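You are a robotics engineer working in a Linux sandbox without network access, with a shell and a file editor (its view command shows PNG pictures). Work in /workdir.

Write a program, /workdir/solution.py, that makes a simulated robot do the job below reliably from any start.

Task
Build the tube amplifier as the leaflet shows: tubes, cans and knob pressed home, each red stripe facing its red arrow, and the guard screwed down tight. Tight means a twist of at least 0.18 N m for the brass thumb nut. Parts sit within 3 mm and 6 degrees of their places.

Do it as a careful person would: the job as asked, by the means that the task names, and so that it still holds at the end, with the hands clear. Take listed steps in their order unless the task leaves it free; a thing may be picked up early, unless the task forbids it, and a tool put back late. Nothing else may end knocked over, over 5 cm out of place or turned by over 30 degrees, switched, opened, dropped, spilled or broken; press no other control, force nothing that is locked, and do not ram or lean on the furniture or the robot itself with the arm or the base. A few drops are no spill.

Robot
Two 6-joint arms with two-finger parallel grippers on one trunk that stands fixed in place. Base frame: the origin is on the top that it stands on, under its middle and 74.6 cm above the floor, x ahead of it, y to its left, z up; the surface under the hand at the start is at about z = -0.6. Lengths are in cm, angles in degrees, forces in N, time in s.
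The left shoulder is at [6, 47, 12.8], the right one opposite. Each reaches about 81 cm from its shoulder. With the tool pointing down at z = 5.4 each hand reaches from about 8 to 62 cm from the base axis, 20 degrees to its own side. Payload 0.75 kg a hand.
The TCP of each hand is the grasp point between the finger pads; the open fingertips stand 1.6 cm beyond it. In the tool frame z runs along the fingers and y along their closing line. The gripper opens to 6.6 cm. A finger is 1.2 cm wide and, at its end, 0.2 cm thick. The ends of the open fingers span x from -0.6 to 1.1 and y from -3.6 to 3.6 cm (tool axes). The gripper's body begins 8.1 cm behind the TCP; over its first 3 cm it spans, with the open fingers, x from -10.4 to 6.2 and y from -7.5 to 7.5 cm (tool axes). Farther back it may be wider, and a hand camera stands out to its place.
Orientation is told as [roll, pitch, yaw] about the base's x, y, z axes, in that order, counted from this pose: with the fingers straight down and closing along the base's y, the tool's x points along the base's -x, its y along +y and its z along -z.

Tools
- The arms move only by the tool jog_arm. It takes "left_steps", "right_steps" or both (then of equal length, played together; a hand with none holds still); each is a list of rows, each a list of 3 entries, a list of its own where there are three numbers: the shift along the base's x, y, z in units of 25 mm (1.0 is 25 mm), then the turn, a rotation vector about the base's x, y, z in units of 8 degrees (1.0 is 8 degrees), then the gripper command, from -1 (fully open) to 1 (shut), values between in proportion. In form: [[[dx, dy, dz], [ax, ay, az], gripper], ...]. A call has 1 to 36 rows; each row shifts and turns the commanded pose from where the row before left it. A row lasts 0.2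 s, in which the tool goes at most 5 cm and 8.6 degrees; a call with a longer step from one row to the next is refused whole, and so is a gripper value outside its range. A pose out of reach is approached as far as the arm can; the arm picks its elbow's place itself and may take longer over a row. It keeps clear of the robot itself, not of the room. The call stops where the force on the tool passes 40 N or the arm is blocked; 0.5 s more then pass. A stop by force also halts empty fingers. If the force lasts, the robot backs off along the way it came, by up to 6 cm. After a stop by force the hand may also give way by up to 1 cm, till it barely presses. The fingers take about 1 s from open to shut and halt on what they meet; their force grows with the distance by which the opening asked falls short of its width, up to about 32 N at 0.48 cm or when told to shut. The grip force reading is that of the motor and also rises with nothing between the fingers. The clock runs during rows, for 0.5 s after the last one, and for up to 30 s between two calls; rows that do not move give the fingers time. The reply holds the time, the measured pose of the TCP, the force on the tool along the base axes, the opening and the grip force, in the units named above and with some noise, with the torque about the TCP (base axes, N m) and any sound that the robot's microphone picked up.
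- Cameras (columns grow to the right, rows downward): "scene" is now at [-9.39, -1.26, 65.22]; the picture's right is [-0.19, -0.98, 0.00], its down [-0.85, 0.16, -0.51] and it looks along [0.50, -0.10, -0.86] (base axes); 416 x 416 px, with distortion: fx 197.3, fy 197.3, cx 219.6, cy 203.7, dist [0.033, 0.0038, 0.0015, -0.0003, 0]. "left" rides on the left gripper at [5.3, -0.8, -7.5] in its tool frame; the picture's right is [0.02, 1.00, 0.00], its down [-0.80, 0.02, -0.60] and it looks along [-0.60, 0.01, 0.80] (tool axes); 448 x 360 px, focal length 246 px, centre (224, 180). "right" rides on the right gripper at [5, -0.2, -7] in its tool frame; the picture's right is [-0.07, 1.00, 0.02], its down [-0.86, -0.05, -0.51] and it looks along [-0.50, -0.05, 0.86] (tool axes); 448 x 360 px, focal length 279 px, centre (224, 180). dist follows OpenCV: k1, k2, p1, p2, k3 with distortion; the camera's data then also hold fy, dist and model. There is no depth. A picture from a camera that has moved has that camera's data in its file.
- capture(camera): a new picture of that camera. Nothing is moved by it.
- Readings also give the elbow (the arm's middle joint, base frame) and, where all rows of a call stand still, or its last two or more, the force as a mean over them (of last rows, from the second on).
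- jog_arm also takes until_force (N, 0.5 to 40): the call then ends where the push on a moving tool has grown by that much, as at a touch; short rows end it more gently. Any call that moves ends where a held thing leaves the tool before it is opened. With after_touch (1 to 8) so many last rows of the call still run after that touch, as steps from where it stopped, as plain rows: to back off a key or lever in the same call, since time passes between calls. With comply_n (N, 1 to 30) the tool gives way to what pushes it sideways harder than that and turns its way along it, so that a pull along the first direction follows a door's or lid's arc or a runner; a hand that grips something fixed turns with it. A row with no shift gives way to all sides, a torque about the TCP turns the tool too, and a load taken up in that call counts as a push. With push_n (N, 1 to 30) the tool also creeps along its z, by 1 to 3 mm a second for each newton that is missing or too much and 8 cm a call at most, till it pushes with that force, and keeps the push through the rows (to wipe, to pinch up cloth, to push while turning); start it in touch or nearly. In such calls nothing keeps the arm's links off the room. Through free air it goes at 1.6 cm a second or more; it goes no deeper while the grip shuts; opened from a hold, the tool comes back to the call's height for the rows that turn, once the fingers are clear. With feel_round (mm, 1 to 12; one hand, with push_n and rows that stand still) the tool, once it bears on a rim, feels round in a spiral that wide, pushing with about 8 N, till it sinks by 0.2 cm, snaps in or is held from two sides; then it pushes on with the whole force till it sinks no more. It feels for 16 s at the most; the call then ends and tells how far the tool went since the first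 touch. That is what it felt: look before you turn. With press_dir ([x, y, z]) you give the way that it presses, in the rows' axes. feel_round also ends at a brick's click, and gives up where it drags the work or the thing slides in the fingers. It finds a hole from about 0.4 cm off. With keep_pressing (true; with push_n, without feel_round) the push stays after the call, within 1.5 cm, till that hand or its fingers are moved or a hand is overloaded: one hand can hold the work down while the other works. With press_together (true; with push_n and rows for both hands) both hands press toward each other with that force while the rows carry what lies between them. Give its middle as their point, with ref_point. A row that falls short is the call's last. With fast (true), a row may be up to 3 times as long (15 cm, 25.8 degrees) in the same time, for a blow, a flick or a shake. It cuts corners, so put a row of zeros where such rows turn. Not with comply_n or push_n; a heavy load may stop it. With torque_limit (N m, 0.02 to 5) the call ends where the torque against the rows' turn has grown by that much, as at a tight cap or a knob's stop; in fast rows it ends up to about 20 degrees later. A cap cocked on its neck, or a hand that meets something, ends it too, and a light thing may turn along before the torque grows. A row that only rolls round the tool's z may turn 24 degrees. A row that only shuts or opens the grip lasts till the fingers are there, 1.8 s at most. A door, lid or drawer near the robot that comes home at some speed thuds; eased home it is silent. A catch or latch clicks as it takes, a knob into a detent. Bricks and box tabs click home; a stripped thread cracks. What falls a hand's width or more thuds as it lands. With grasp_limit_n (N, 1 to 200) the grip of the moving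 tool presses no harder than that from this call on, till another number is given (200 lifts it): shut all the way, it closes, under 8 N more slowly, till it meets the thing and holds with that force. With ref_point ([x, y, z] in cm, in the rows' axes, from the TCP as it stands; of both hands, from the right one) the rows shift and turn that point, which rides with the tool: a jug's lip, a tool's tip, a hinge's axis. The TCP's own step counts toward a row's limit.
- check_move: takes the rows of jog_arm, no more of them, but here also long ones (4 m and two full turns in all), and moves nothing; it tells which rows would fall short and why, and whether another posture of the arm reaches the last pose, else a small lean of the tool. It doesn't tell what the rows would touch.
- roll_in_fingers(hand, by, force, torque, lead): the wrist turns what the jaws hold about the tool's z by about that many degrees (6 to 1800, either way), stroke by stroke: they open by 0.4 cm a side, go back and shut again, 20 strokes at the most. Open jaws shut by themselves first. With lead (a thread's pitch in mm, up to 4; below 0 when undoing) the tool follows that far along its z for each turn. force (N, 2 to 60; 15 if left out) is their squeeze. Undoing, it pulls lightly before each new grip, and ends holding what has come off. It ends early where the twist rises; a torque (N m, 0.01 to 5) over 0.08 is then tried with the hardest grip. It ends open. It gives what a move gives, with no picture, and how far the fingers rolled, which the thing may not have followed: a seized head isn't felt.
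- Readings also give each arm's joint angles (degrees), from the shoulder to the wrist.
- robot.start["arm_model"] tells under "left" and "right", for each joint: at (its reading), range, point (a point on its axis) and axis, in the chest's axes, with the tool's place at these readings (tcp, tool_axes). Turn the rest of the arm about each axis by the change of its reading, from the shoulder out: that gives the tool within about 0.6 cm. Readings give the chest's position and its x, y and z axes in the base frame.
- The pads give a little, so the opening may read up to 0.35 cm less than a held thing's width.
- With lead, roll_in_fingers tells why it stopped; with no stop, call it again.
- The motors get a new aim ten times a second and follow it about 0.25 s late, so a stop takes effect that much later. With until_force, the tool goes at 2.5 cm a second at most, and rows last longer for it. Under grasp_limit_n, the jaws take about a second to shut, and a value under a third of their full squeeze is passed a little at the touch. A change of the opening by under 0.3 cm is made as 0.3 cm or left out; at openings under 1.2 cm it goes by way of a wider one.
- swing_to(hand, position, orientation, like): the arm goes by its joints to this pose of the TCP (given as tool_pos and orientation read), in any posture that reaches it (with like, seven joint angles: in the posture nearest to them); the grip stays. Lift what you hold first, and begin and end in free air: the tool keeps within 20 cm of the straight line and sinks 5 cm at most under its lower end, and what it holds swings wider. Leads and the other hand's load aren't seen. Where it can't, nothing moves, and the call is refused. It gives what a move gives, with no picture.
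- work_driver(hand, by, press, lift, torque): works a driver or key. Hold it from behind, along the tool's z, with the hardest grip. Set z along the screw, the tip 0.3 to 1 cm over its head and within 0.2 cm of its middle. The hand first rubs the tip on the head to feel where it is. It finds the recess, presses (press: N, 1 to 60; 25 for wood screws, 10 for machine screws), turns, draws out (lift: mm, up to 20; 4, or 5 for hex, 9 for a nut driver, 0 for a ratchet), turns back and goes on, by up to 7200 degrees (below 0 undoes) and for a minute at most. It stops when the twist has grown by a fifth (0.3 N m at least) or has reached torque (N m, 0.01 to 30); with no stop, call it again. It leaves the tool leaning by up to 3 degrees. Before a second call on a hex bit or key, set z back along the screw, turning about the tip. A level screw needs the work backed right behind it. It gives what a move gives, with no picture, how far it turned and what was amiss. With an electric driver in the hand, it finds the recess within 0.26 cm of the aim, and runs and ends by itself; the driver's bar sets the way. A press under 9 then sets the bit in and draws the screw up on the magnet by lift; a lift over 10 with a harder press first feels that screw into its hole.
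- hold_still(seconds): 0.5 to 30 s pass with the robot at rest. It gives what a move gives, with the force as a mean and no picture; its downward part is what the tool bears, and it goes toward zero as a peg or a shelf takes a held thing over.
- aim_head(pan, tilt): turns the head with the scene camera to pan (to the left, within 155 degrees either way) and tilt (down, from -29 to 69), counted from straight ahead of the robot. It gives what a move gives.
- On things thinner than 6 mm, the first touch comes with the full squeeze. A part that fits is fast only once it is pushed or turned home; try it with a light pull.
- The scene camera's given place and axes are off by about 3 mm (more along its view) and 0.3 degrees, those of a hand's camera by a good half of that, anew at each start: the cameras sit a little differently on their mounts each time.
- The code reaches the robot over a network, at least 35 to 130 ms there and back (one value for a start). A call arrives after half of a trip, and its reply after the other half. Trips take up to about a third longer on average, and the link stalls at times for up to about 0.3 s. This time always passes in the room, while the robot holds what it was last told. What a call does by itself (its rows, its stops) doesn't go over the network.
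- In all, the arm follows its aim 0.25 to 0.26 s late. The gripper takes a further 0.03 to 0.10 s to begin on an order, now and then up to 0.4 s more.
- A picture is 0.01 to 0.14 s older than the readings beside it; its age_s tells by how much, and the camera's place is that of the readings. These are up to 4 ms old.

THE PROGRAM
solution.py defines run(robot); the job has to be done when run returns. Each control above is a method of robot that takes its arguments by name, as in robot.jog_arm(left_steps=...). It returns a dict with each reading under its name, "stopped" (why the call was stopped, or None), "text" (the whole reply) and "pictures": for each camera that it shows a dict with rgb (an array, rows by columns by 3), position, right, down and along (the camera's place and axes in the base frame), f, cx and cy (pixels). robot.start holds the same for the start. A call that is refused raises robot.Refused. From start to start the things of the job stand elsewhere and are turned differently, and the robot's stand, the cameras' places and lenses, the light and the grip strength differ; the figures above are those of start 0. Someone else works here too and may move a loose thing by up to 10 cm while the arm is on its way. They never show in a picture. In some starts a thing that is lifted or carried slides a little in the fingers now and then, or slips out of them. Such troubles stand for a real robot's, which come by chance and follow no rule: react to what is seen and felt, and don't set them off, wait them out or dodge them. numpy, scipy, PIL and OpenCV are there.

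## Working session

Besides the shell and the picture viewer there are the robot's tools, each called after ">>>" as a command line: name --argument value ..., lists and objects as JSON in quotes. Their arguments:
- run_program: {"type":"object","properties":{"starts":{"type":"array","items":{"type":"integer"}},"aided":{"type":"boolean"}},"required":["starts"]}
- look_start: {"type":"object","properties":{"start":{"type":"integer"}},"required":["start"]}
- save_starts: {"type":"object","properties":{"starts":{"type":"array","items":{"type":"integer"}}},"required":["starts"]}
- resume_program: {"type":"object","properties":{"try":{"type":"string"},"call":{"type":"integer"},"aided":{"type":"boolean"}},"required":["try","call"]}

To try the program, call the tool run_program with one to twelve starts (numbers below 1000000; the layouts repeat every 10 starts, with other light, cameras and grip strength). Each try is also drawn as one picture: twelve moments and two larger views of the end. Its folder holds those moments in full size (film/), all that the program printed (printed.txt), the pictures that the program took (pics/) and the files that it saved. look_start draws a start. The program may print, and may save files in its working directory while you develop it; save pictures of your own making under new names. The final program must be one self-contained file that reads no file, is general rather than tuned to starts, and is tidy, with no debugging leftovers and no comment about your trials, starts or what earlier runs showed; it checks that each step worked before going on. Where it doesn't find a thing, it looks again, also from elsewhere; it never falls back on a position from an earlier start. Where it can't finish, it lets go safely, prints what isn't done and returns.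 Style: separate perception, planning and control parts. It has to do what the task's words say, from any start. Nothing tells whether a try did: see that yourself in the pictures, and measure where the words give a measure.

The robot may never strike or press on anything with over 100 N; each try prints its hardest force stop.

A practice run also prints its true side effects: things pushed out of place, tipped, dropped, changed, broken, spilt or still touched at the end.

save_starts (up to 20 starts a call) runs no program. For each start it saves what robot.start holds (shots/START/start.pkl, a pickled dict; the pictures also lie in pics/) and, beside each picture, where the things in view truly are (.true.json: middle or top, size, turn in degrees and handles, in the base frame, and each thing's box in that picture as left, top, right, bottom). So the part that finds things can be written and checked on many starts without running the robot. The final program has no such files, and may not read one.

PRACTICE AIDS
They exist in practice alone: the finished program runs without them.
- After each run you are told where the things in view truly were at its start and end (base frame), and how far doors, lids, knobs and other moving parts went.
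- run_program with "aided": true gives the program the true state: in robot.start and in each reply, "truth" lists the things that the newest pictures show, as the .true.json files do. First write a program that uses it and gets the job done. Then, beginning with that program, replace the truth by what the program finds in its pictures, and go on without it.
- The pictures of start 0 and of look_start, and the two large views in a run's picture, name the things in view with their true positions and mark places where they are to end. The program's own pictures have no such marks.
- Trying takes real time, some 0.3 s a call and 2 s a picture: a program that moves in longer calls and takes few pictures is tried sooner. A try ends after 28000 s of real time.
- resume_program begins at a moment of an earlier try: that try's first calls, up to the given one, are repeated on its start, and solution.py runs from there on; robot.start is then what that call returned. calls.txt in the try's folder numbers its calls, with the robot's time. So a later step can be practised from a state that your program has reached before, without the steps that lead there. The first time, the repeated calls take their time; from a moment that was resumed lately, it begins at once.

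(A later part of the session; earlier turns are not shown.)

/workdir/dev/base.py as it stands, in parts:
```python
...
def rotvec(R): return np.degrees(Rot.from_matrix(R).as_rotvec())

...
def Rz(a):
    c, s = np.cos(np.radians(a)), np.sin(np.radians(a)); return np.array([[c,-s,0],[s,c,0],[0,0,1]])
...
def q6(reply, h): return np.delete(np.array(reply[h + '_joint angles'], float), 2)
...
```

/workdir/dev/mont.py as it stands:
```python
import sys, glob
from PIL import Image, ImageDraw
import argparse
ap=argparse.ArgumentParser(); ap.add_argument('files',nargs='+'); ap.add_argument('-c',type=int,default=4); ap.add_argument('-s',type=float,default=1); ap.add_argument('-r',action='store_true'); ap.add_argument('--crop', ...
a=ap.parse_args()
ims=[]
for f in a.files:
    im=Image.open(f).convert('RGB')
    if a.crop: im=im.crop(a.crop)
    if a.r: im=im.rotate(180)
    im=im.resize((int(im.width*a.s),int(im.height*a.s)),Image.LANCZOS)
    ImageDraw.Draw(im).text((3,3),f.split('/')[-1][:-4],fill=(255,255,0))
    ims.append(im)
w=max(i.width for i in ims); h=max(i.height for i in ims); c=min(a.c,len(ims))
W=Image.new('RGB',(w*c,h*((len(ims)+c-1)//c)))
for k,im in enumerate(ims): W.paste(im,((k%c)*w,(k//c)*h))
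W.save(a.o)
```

View /tmp/m.png

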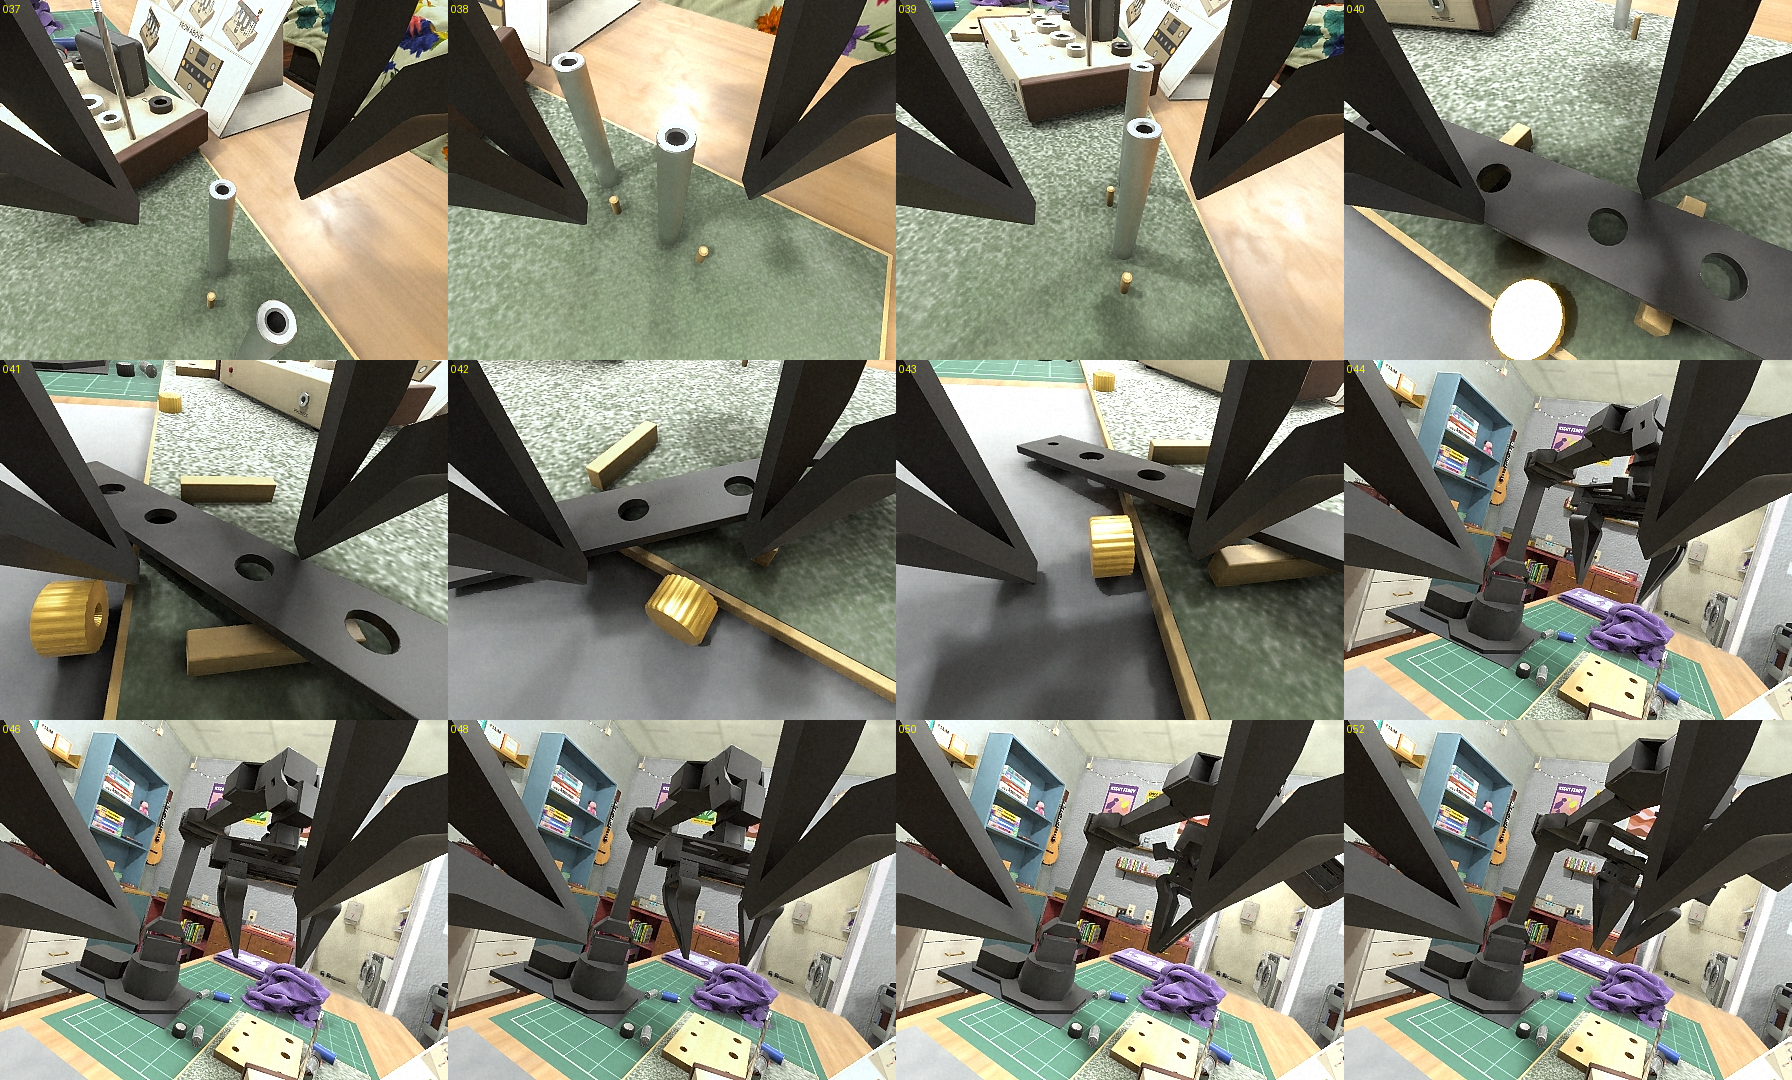

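View /tmp/m2.png

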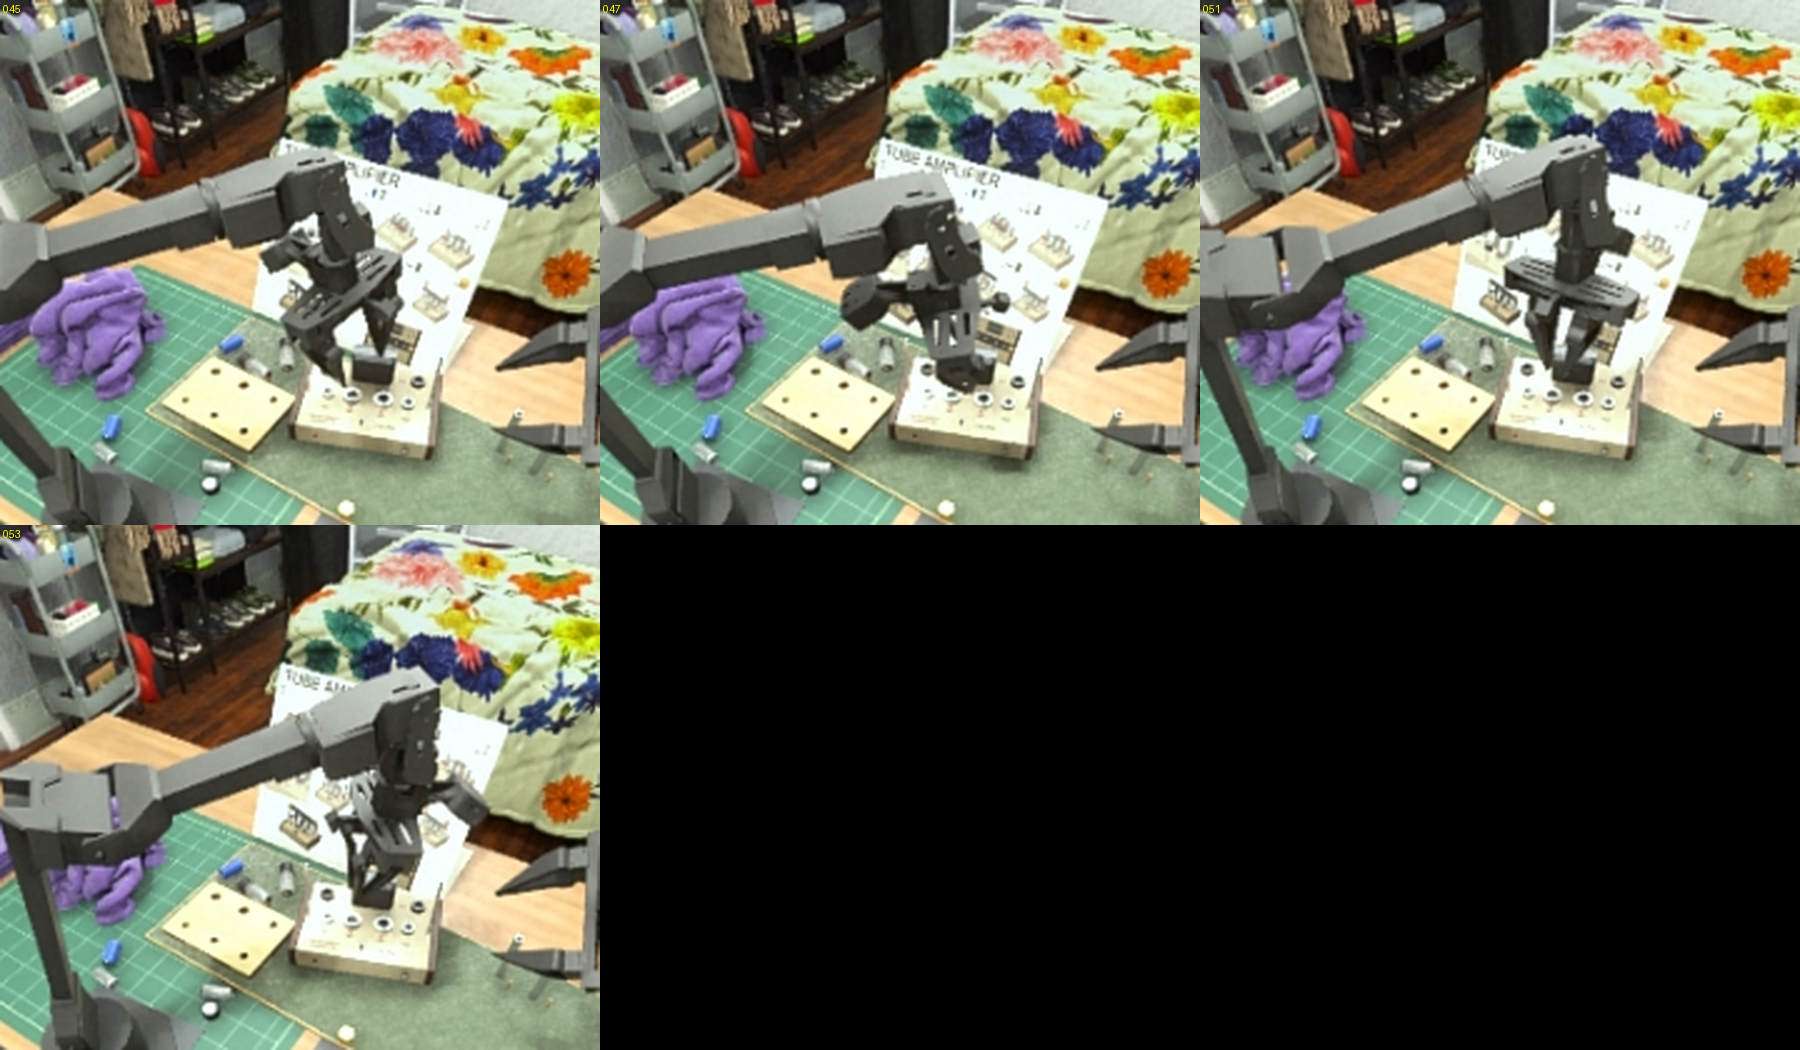

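```bash
cd /workdir && cat > dev/ortho.py <<'EOF'
from base import *
L=pickle.load(open('../runs/004_start6/log.pkl','rb'))
c0=np.array([44,18.8,0]); yaw=-77
ims=[]
for i in [0,1,4,7,10,13,16,19,22]:
    P=L[i]['reply']['pictures']['left']
    u,v=np.meshgrid(np.arange(-15,15,0.05),np.arange(10,-10,-0.05))
    W=np.stack([u,v,np.full_like(u,4.9)],-1)@Rz(yaw).T+c0
    d=(W-P['position'])@np.c_[P['right'],P['down'],P['along']]
    im=cv2.remap(P['rgb'],(d[...,0]/d[...,2]*P['f']+P['cx']-.5).astype('f4'),(d[...,1]/d[...,2]*P['f']+P['cy']-.5).astype('f4'),cv2.INTER_CUBIC)
    for k in range(0,600,100): im[:,k]=(255,0,0)
    for k in range(0,400,100): im[k]=(255,0,0)
    ims.append(im)
cv2.imwrite('/tmp/m.png',np.vstack([np.hstack(ims[k:k+3]) for k in (0,3,6)])[...,::-1])
EOF
cd dev && python3 ortho.py; cd ../runs/004_start6/s;  python3 ../../../dev/mont.py -c 2 -s 3 -r --crop 60 0 380 280 -o /tmp/m2.png 010.png 014.png 001.png 005.png
```

```text
(no output)
```

View /tmp/m.png

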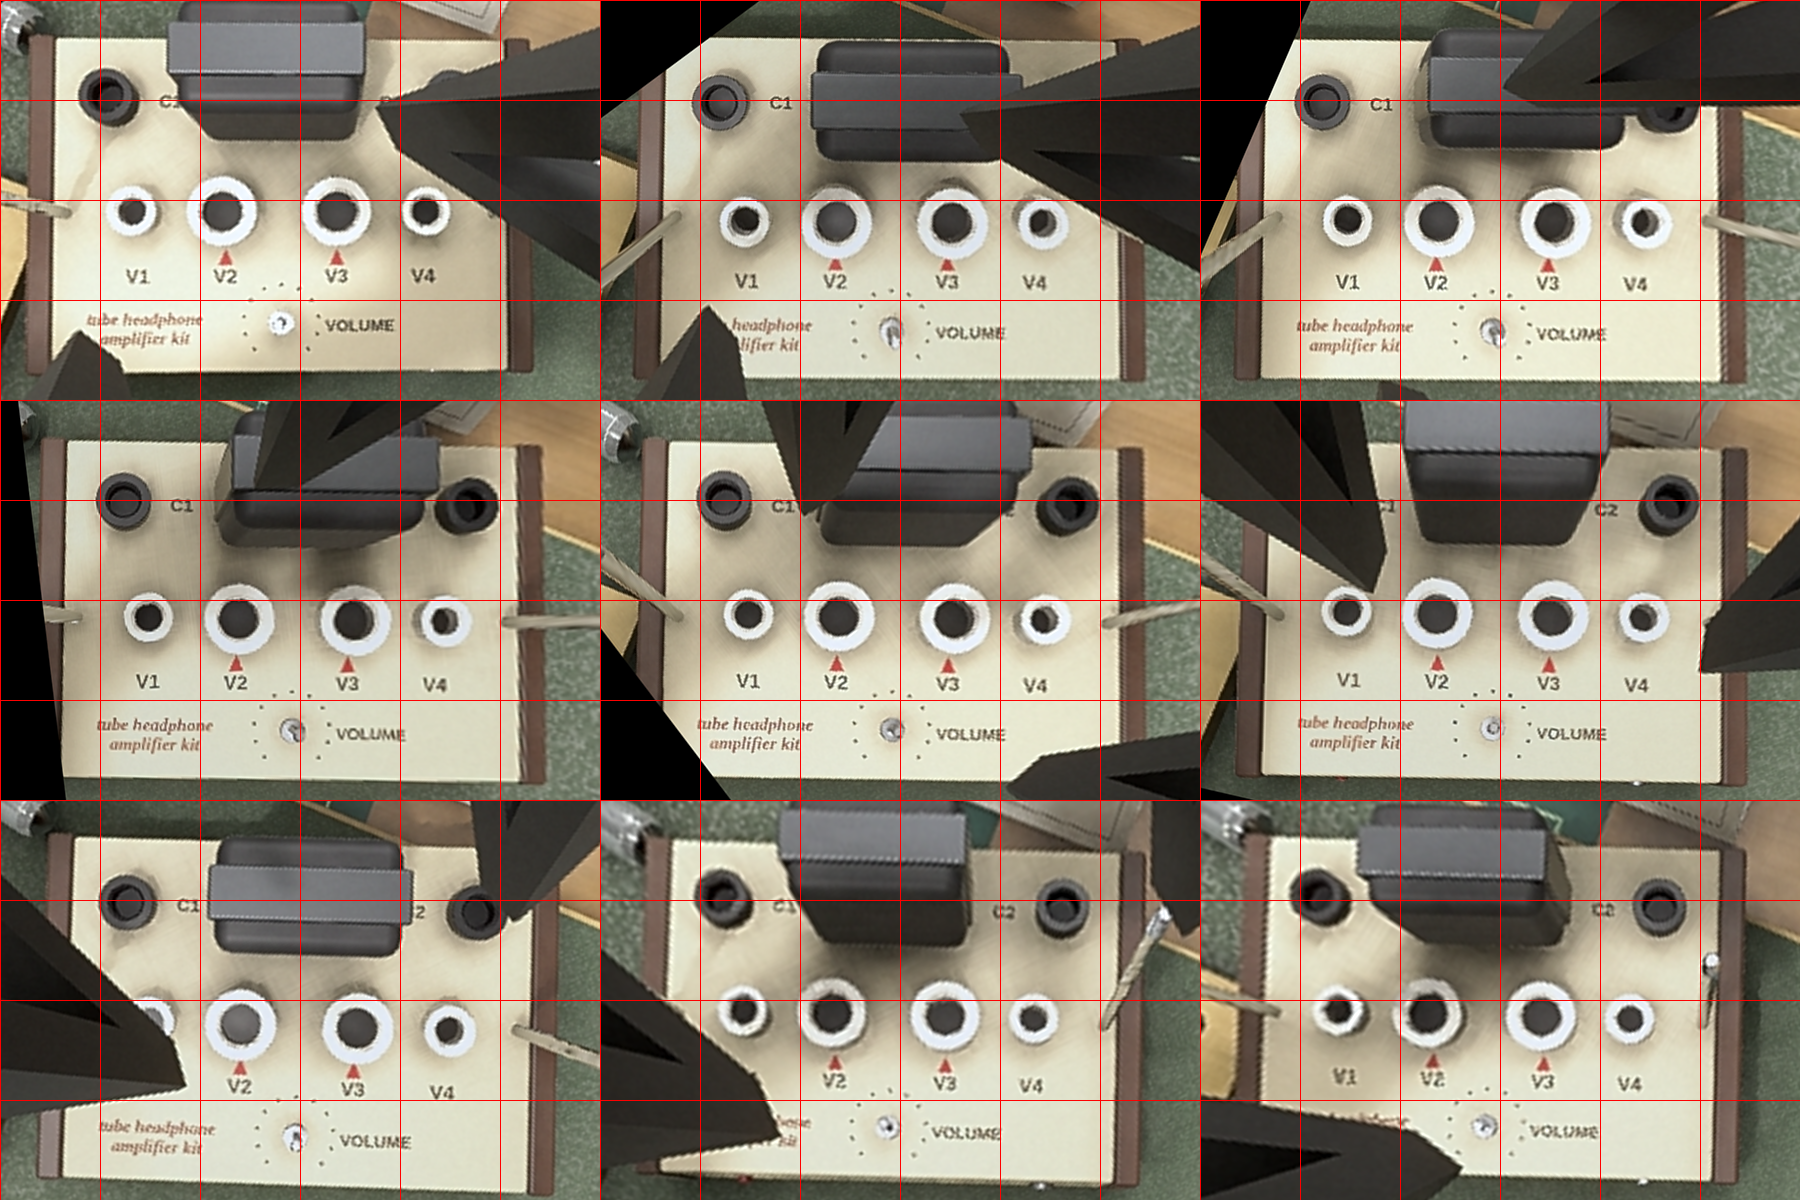

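View /tmp/m2.png

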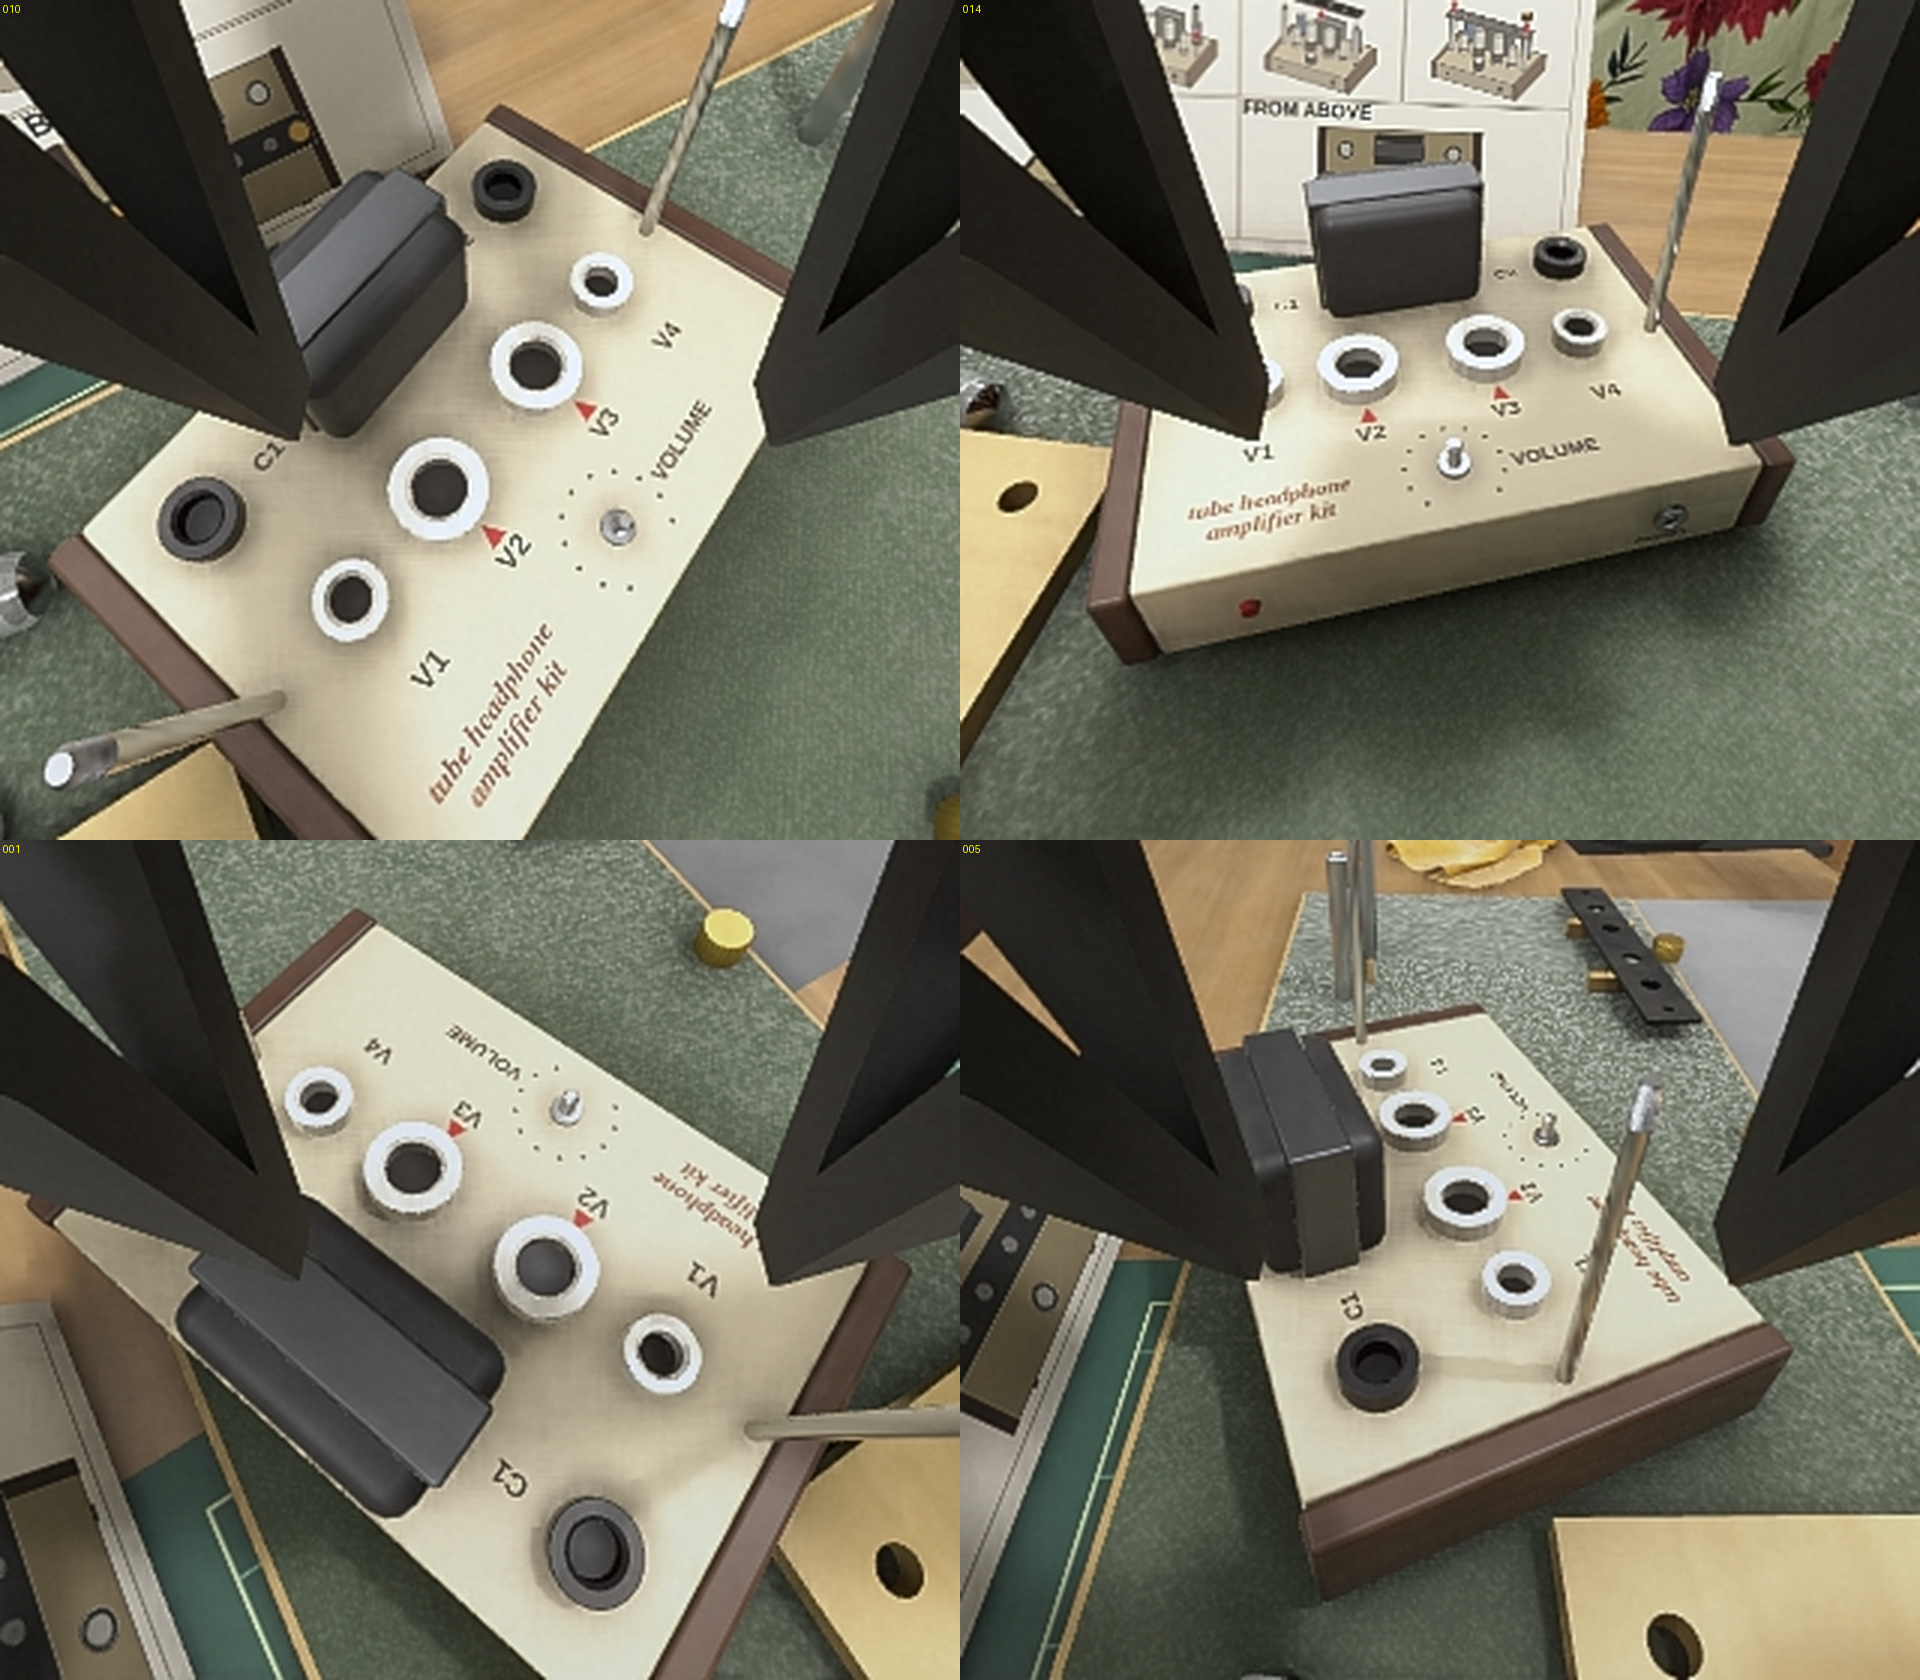

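```bash
cd /workdir/dev && cat > ba.py <<'EOF'
from base import *
from scipy.optimize import least_squares
from scipy.ndimage import map_coordinates
def T(R,p):
    M=np.eye(4); M[:3,:3]=R; M[:3,3]=p; return M
def ortho(R):
    U,_,Vt=np.linalg.svd(R); return U@Vt
def camT(P): return T(ortho(np.c_[P['right'],P['down'],P['along']]),P['position'])
def tw(x): return T(Rot.from_rotvec(np.radians(x[3:6])).as_matrix(),x[:3])
def ap(M,P): return P@M[:3,:3].T+M[:3,3]
inv=np.linalg.inv
def proj(P,Q): return np.stack([Q[...,0]/Q[...,2]*P['f']+P['cx']-.5,Q[...,1]/Q[...,2]*P['f']+P['cy']-.5],-1)
PAR=dict(hx=11.3,hy=8.35,xl=2.8,xs=7.2,ys=-.45,xc=8.35,yc=5.2,rl=1.68,rs=1.22,rc=1.35,hl=.8,hs=.8,hc=.9,il=.93,isml=.68,fl=.1,fs=.1,al=.65,asml=.65,ya=-2.3,yb=-3.1,wa=.38,ze=0.,zy=0.)
def circ(c,r,n):
    a=np.linspace(0,2*np.pi,n,endpoint=False); N=np.c_[np.cos(a),np.sin(a),0*a]
    return np.asarray(c)+r*N, np.cross(Z,N), N
def seg(a,b,d,n):
    a=np.array(a,float);b=np.array(b,float);t=(np.arange(n)+.5)/n
    return a+t[:,None]*(b-a), np.tile((b-a)/np.linalg.norm(b-a),(n,1)), np.tile(np.array(d,float),(n,1))
def model(m,eye):
    out=[]  # P,T,D(bright side),valid,chan,kind
    def add(e,valid=None,flip=False,ch=0,kind=0):
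        P,Tn,D=e
        out.append((P,Tn,-D if flip else D,np.ones(len(P),bool) if valid is None else valid,np.full(len(P),ch),np.full(len(P),kind)))
    def facing(e):
        v=eye-e[0]; return (v*e[2]).sum(1)/np.linalg.norm(v,axis=1)
    for s in (-1,1):
        add(seg([s*m['hx'],-8,m['ze']],[s*m['hx'],8,m['ze']],[-s,0,0],32),kind=1)
        e=seg([-11,s*m['hy'],m['zy']],[11,s*m['hy'],m['zy']],[0,s,0],44); add(e,facing(e)<-.02,True,kind=2)
        for x,r,h,ri,f,a in ((m['xl'],m['rl'],m['hl'],m['il'],m['fl'],m['al']),(m['xs'],m['rs'],m['hs'],m['isml'],m['fs'],m['asml'])):
            e=circ([s*x,m['ys'],h],r,28); add(e,None,True,2,kind=3)
            e=circ([s*x,m['ys'],f],ri,20); e2=circ([s*x,m['ys'],a],ri,20)
            c=np.array([s*x,m['ys']])
            at=lambda P,z: P[:,:2]+(eye-P)[:,:2]*((z-P[:,2])/(eye-P)[:,2])[:,None]
            add(e,np.linalg.norm(at(e[0],a)-c,axis=1)<ri-.02,kind=4)
            add(e2,np.linalg.norm(at(e2[0],f)-c,axis=1)<ri-.02,kind=5)
        e=circ([s*m['xc'],m['yc'],m['hc']],m['rc'],28); add(e,facing(e)<0,kind=6)
        e=circ([s*m['xc'],m['yc'],0],m['rc'],28); add(e,facing(e)>0,kind=7)
        x=s*m['xl']; A=[x,m['ya'],0];B=[x-m['wa'],m['yb'],0];C=[x+m['wa'],m['yb'],0]
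        v=np.array([0,1,1,1,0],bool)
        add(seg(A,B,[-1,.4,0],5),v,ch=1,kind=8);add(seg(A,C,[1,.4,0],5),v,ch=1,kind=8);add(seg(B,C,[0,-1,0],5),v,ch=1,kind=8)
    return [np.concatenate(k) for k in zip(*out)]
def hitbox(P,eye,lo,hi):
    d=eye-P; d[np.abs(d)<1e-9]=1e-9
    a=(lo-P)/d;b=(hi-P)/d
    t0=np.minimum(a,b).max(1);t1=np.maximum(a,b).min(1)
    return (t1>np.maximum(t0,0))&(t0<1)
def measure(P,M,m,rng,mask):
    eye=inv(M)[:3,3]
    Pt,Tn,D,valid,ch,kind=model(m,eye)
    valid&=~hitbox(Pt,eye,np.array([-4.4,2.6,-1]),np.array([4.4,7.9,6.6]))
    for s in(-1,1): valid&=~hitbox(Pt,eye,np.array([s*10.6-.45,-.9,0]),np.array([s*10.6+.45,0,12.6]))
    u=proj(P,ap(M,Pt)); t=proj(P,ap(M,Pt+.01*Tn))-u; d=proj(P,ap(M,Pt+.01*D))-u
    n=np.c_[-t[:,1],t[:,0]]; n/=np.linalg.norm(n,axis=1)[:,None]; n*=np.sign((n*d).sum(1))[:,None]
    valid&=(u[:,0]>3)&(u[:,0]<444)&(u[:,1]>3)&(u[:,1]<356)
    ui=np.clip(u.round().astype(int),0,[447,359]); valid&=~mask[ui[:,1],ui[:,0]]
    im=cv2.GaussianBlur(P['rgb'].astype('f4'),(0,0),.7); chans=np.stack([im.mean(2),im[...,1],im[...,2]])
    s=np.arange(-rng-1,rng+1.01,.5)
    S=u[:,None]+s[None,:,None]*n[:,None]
    prof=map_coordinates(chans,[np.broadcast_to(ch[:,None],S.shape[:2]),S[...,1],S[...,0]],order=1,mode='nearest')
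    g=prof[:,2:]-prof[:,:-2]; s=s[1:-1]
    k=np.argmax((g*np.exp(-.5*(s/rng)**2))[:,1:-1],1)+1; i=np.arange(len(k))
    a,b,c=g[i,k-1],g[i,k],g[i,k+1]
    off=s[k]+.5*np.clip(.5*(a-c)/np.minimum(a-2*b+c,-1e-6),-1,1)
    valid&=b>8
    return valid,u+off[:,None]*n,n,kind
def fit(P,M,m,mask,rngs=(12,8,5,3,2,2)):
    for r in rngs:
        v,q,n,kind=measure(P,M,m,r,mask); Pt=model(m,inv(M)[:3,3])[0]
        f=lambda x:((proj(P,ap(M@tw(x),Pt[v]))-q[v])*n[v]).sum(1)
        o=least_squares(lambda x:np.r_[f(x),x[2:]*(r>4)*5],np.zeros(6),loss='cauchy',f_scale=r/6); M=M@tw(o.x)
    return M,f(o.x)
if __name__=='__main__':
    L=pickle.load(open('../runs/004_start6/log.pkl','rb'))[:23]
    Ps=[e['reply']['pictures']['left'] for e in L]
    mask=cv2.dilate((np.percentile([P['rgb'].max(2) for P in Ps],85,axis=0)<95).astype('u1'),np.ones((9,9)))>0
    C=T(Rz(-77),[44,18.8,4.8]); m=dict(PAR); Ms=[]
    for P in Ps:
        M,r=fit(P,inv(camT(P))@C@T(np.eye(3),[-.4,-.4,0]),m,mask); Ms.append(M); print(len(r),np.median(abs(r)).round(2),end='; ')
    keys=[k for k in m if k not in('hy',)]
    for it in range(3):
        meas=[measure(P,M,m,2,mask) for P,M in zip(Ps,Ms)]
        def F(x):
            mm=dict(m); mm.update({k:m[k]+x[i] for i,k in enumerate(keys)}); Pt=model(mm,np.array([0,0,30.]))[0]
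            return np.concatenate([((proj(P,ap(M@tw(x[len(keys)+6*j:][:6]),Pt[v]))-q[v])*n[v]).sum(1) for j,(P,M,(v,q,n,_)) in enumerate(zip(Ps,Ms,meas))])
        o=least_squares(F,np.zeros(len(keys)+6*len(Ps)),loss='cauchy',f_scale=.3,max_nfev=12)
        m.update({k:m[k]+o.x[i] for i,k in enumerate(keys)}); Ms=[M@tw(o.x[len(keys)+6*j:][:6]) for j,M in enumerate(Ms)]
        kinds=np.concatenate([k[v] for v,_,_,k in meas])
        print('\n',np.median(abs(o.fun)),{k:round(float(v),3) for k,v in m.items()},[(k,np.median(o.fun[kinds==k]).round(2),np.median(abs(o.fun[kinds==k])).round(2)) for k in range(1,9)])
    pickle.dump((m,Ms),open('ba.pkl','wb'))
    ims=[]
    for j in (1,5,10,14):
        im=cv2.resize(Ps[j]['rgb'],None,fx=2,fy=2,interpolation=cv2.INTER_CUBIC); v=meas[j][0]
        for u in proj(Ps[j],ap(Ms[j],model(m,np.array([0,0,30.]))[0][v])): cv2.circle(im,tuple(((u+.5)*2-.5).round().astype(int)),1,(255,0,255),-1)
        ims.append(im)
    cv2.imwrite('/tmp/m.png',np.vstack([np.hstack(ims[:2]),np.hstack(ims[2:])])[...,::-1])
    for e,P,M in zip(L,Ps,Ms):
        Tc=C@inv(M); Tr=camT(P); D=Tc@inv(Tr); p=np.array(e['last']['left_tool_pos'])
        print(q6(e['last'],'left'),(ap(D,p)-p).round(2),rotvec(D[:3,:3]).round(2))
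EOF
time python3 ba.py
```

```text
316 0.18; 309 0.29; 170 0.22; 295 0.2; 324 0.3; 256 0.37; 356 0.26; 346 0.28; 280 0.36; 363 0.21; 335 0.22; 270 0.29; 335 0.15; 315 0.24; 214 0.3; 279 0.18; 299 0.28; 282 0.21; 285 0.32; 313 0.19; 350 0.25; 323 0.25; 335 0.19; 
 0.13494362125537152 {'hx': 11.319, 'hy': 8.35, 'xl': 2.774, 'xs': 7.12, 'ys': -0.465, 'xc': 8.4, 'yc': 5.168, 'rl': 1.672, 'rs': 1.179, 'rc': 1.309, 'hl': 0.892, 'hs': 0.906, 'hc': 0.886, 'il': 0.979, 'isml': 0.675, 'fl': 0.652, 'fs': 0.686, 'al': 0.816, 'asml': 0.833, 'ya': -2.236, 'yb': -3.053, 'wa': 0.351, 'ze': -0.066, 'zy': -0.0} [(1, np.float64(0.0), np.float64(0.12)), (2, np.float64(0.0), np.float64(0.1)), (3, np.float64(0.01), np.float64(0.14)), (4, np.float64(0.05), np.float64(0.22)), (5, np.float64(-0.01), np.float64(0.14)), (6, np.float64(-0.02), np.float64(0.14)), (7, np.float64(0.04), np.float64(0.13)), (8, np.float64(-0.0), np.float64(0.14))]

 0.10630336616494952 {'hx': 11.278, 'hy': 8.35, 'xl': 2.756, 'xs': 7.08, 'ys': -0.489, 'xc': 8.359, 'yc': 5.124, 'rl': 1.662, 'rs': 1.174, 'rc': 1.307, 'hl': 0.915, 'hs': 0.921, 'hc': 0.883, 'il': 0.968, 'isml': 0.675, 'fl': 0.756, 'fs': 0.757, 'al': 0.825, 'asml': 0.855, 'ya': -2.197, 'yb': -3.054, 'wa': 0.338, 'ze': -0.105, 'zy': -0.127} [(1, np.float64(-0.0), np.float64(0.09)), (2, np.float64(0.0), np.float64(0.08)), (3, np.float64(0.0), np.float64(0.12)), (4, np.float64(0.02), np.float64(0.13)), (5, np.float64(-0.01), np.float64(0.11)), (6, np.float64(-0.03), np.float64(0.12)), (7, np.float64(0.08), np.float64(0.12)), (8, np.float64(-0.0), np.float64(0.11))]

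 0.09611566193110015 {'hx': 11.276, 'hy': 8.35, 'xl': 2.756, 'xs': 7.079, 'ys': -0.491, 'xc': 8.358, 'yc': 5.122, 'rl': 1.662, 'rs': 1.174, 'rc': 1.307, 'hl': 0.913, 'hs': 0.921, 'hc': 0.883, 'il': 0.973, 'isml': 0.678, 'fl': 0.753, 'fs': 0.757, 'al': 0.839, 'asml': 0.862, 'ya': -2.163, 'yb': -3.054, 'wa': 0.327, 'ze': -0.105, 'zy': -0.129} [(1, np.float64(-0.0), np.float64(0.07)), (2, np.float64(-0.0), np.float64(0.07)), (3, np.float64(0.0), np.float64(0.11)), (4, np.float64(0.01), np.float64(0.11)), (5, np.float64(0.0), np.float64(0.11)), (6, np.float64(-0.02), np.float64(0.11)), (7, np.float64(0.06), np.float64(0.11)), (8, np.float64(0.0), np.float64(0.1))]
[ 54.8  28.4  57.4 -34.7 106.7 -82.4] [-0.2  -0.65 -0.23] [-0.74 -1.86 -0.14]
[ 37.3  26.7  60.3 -11.5  98.6 -95.7] [-0.05 -0.39 -0.34] [-0.03 -1.69  0.52]
[  15.    39.9   35.5   12.   114.3 -113. ] [ 0.08 -0.01 -0.5 ] [ 0.77 -1.2   1.33]
[  31.9   36.3   26.   -13.3  121.2 -106.5] [ 0.02 -0.29 -0.06] [ 0.22 -1.76  0.95]
[ 36.5  27.4  59.1  -8.4 104.2 -66.4] [ 0.03 -0.39 -0.4 ] [ 0.01 -1.75  0.56]
[ 12.6  15.8  76.8  13.9  92.8 -89.8] [-0.08  0.1  -0.43] [ 1.   -1.25  1.  ]
[ 31.9  26.5  41.1 -10.  120.4 -74.4] [-0.04 -0.23 -0.16] [ 0.11 -1.85  0.99]
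[ 36.2  26.3  58.4  -3.1 107.7 -36.1] [ 0.07 -0.41 -0.4 ] [ 0.1  -1.73  0.74]
[ 17.4  -2.9  99.9  13.3  79.8 -56.7] [-0.15  0.07 -0.35] [ 0.83 -1.27  0.89]
[ 33.2  21.2  49.7  -4.  121.  -40.5] [-0.   -0.28 -0.21] [ 0.14 -1.81  1.03]
[ 35.8  25.   59.5   2.9 107.2  -5.2] [ 0.11 -0.39 -0.44] [ 0.15 -1.74  0.93]
[ 33.4 -13.  110.4   5.4  70.9 -10.5] [-0.23 -0.18 -0.21] [ 0.27 -1.55  0.82]
[ 35.4  18.8  53.6   3.3 119.8  -4.7] [-0.03 -0.38 -0.29] [ 0.2  -1.86  1.21]
[ 35.5  24.1  61.3   9.5 101.8  35.1] [ 0.18 -0.3  -0.45] [ 0.2  -1.59  1.08]
[55.7 -2.7 99.9 -9.6 74.1 55.1] [-0.16 -0.49 -0.14] [-0.8  -1.4   0.29]
[ 38.9  19.9  52.   10.7 114.8  41.2] [ 0.04 -0.43 -0.23] [ 0.07 -1.6   1.35]
[ 19.8  39.6  38.2  36.  115.   71. ] [ 0.27 -0.13 -0.69] [ 0.78 -0.81  1.69]
[35.8 25.1 62.8 11.6 93.6 74.9] [ 0.19 -0.25 -0.48] [ 0.26 -1.49  1.05]
[ 60.3  22.   67.  -14.4  91.4  97.2] [-0.01 -0.69 -0.11] [-0.8  -1.31  0.44]
[ 41.1  25.9  42.3  12.1 110.2  83.8] [ 0.12 -0.42 -0.18] [-0.07 -1.41  1.45]
[17.5 20.6 72.4 35.5 87.6 85.6] [ 0.11  0.15 -0.71] [ 0.93 -0.84  1.38]
[ 36.   22.3  64.8   9.5  87.  104.6] [ 0.13 -0.15 -0.39] [ 0.15 -1.41  1.05]
[ 40.9  35.2  25.8   9.4 111.9 113.6] [ 0.1  -0.38 -0.11] [-0.19 -1.42  1.55]
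real	0m12.865s
user	0m17.612s
sys	0m0.204s
```

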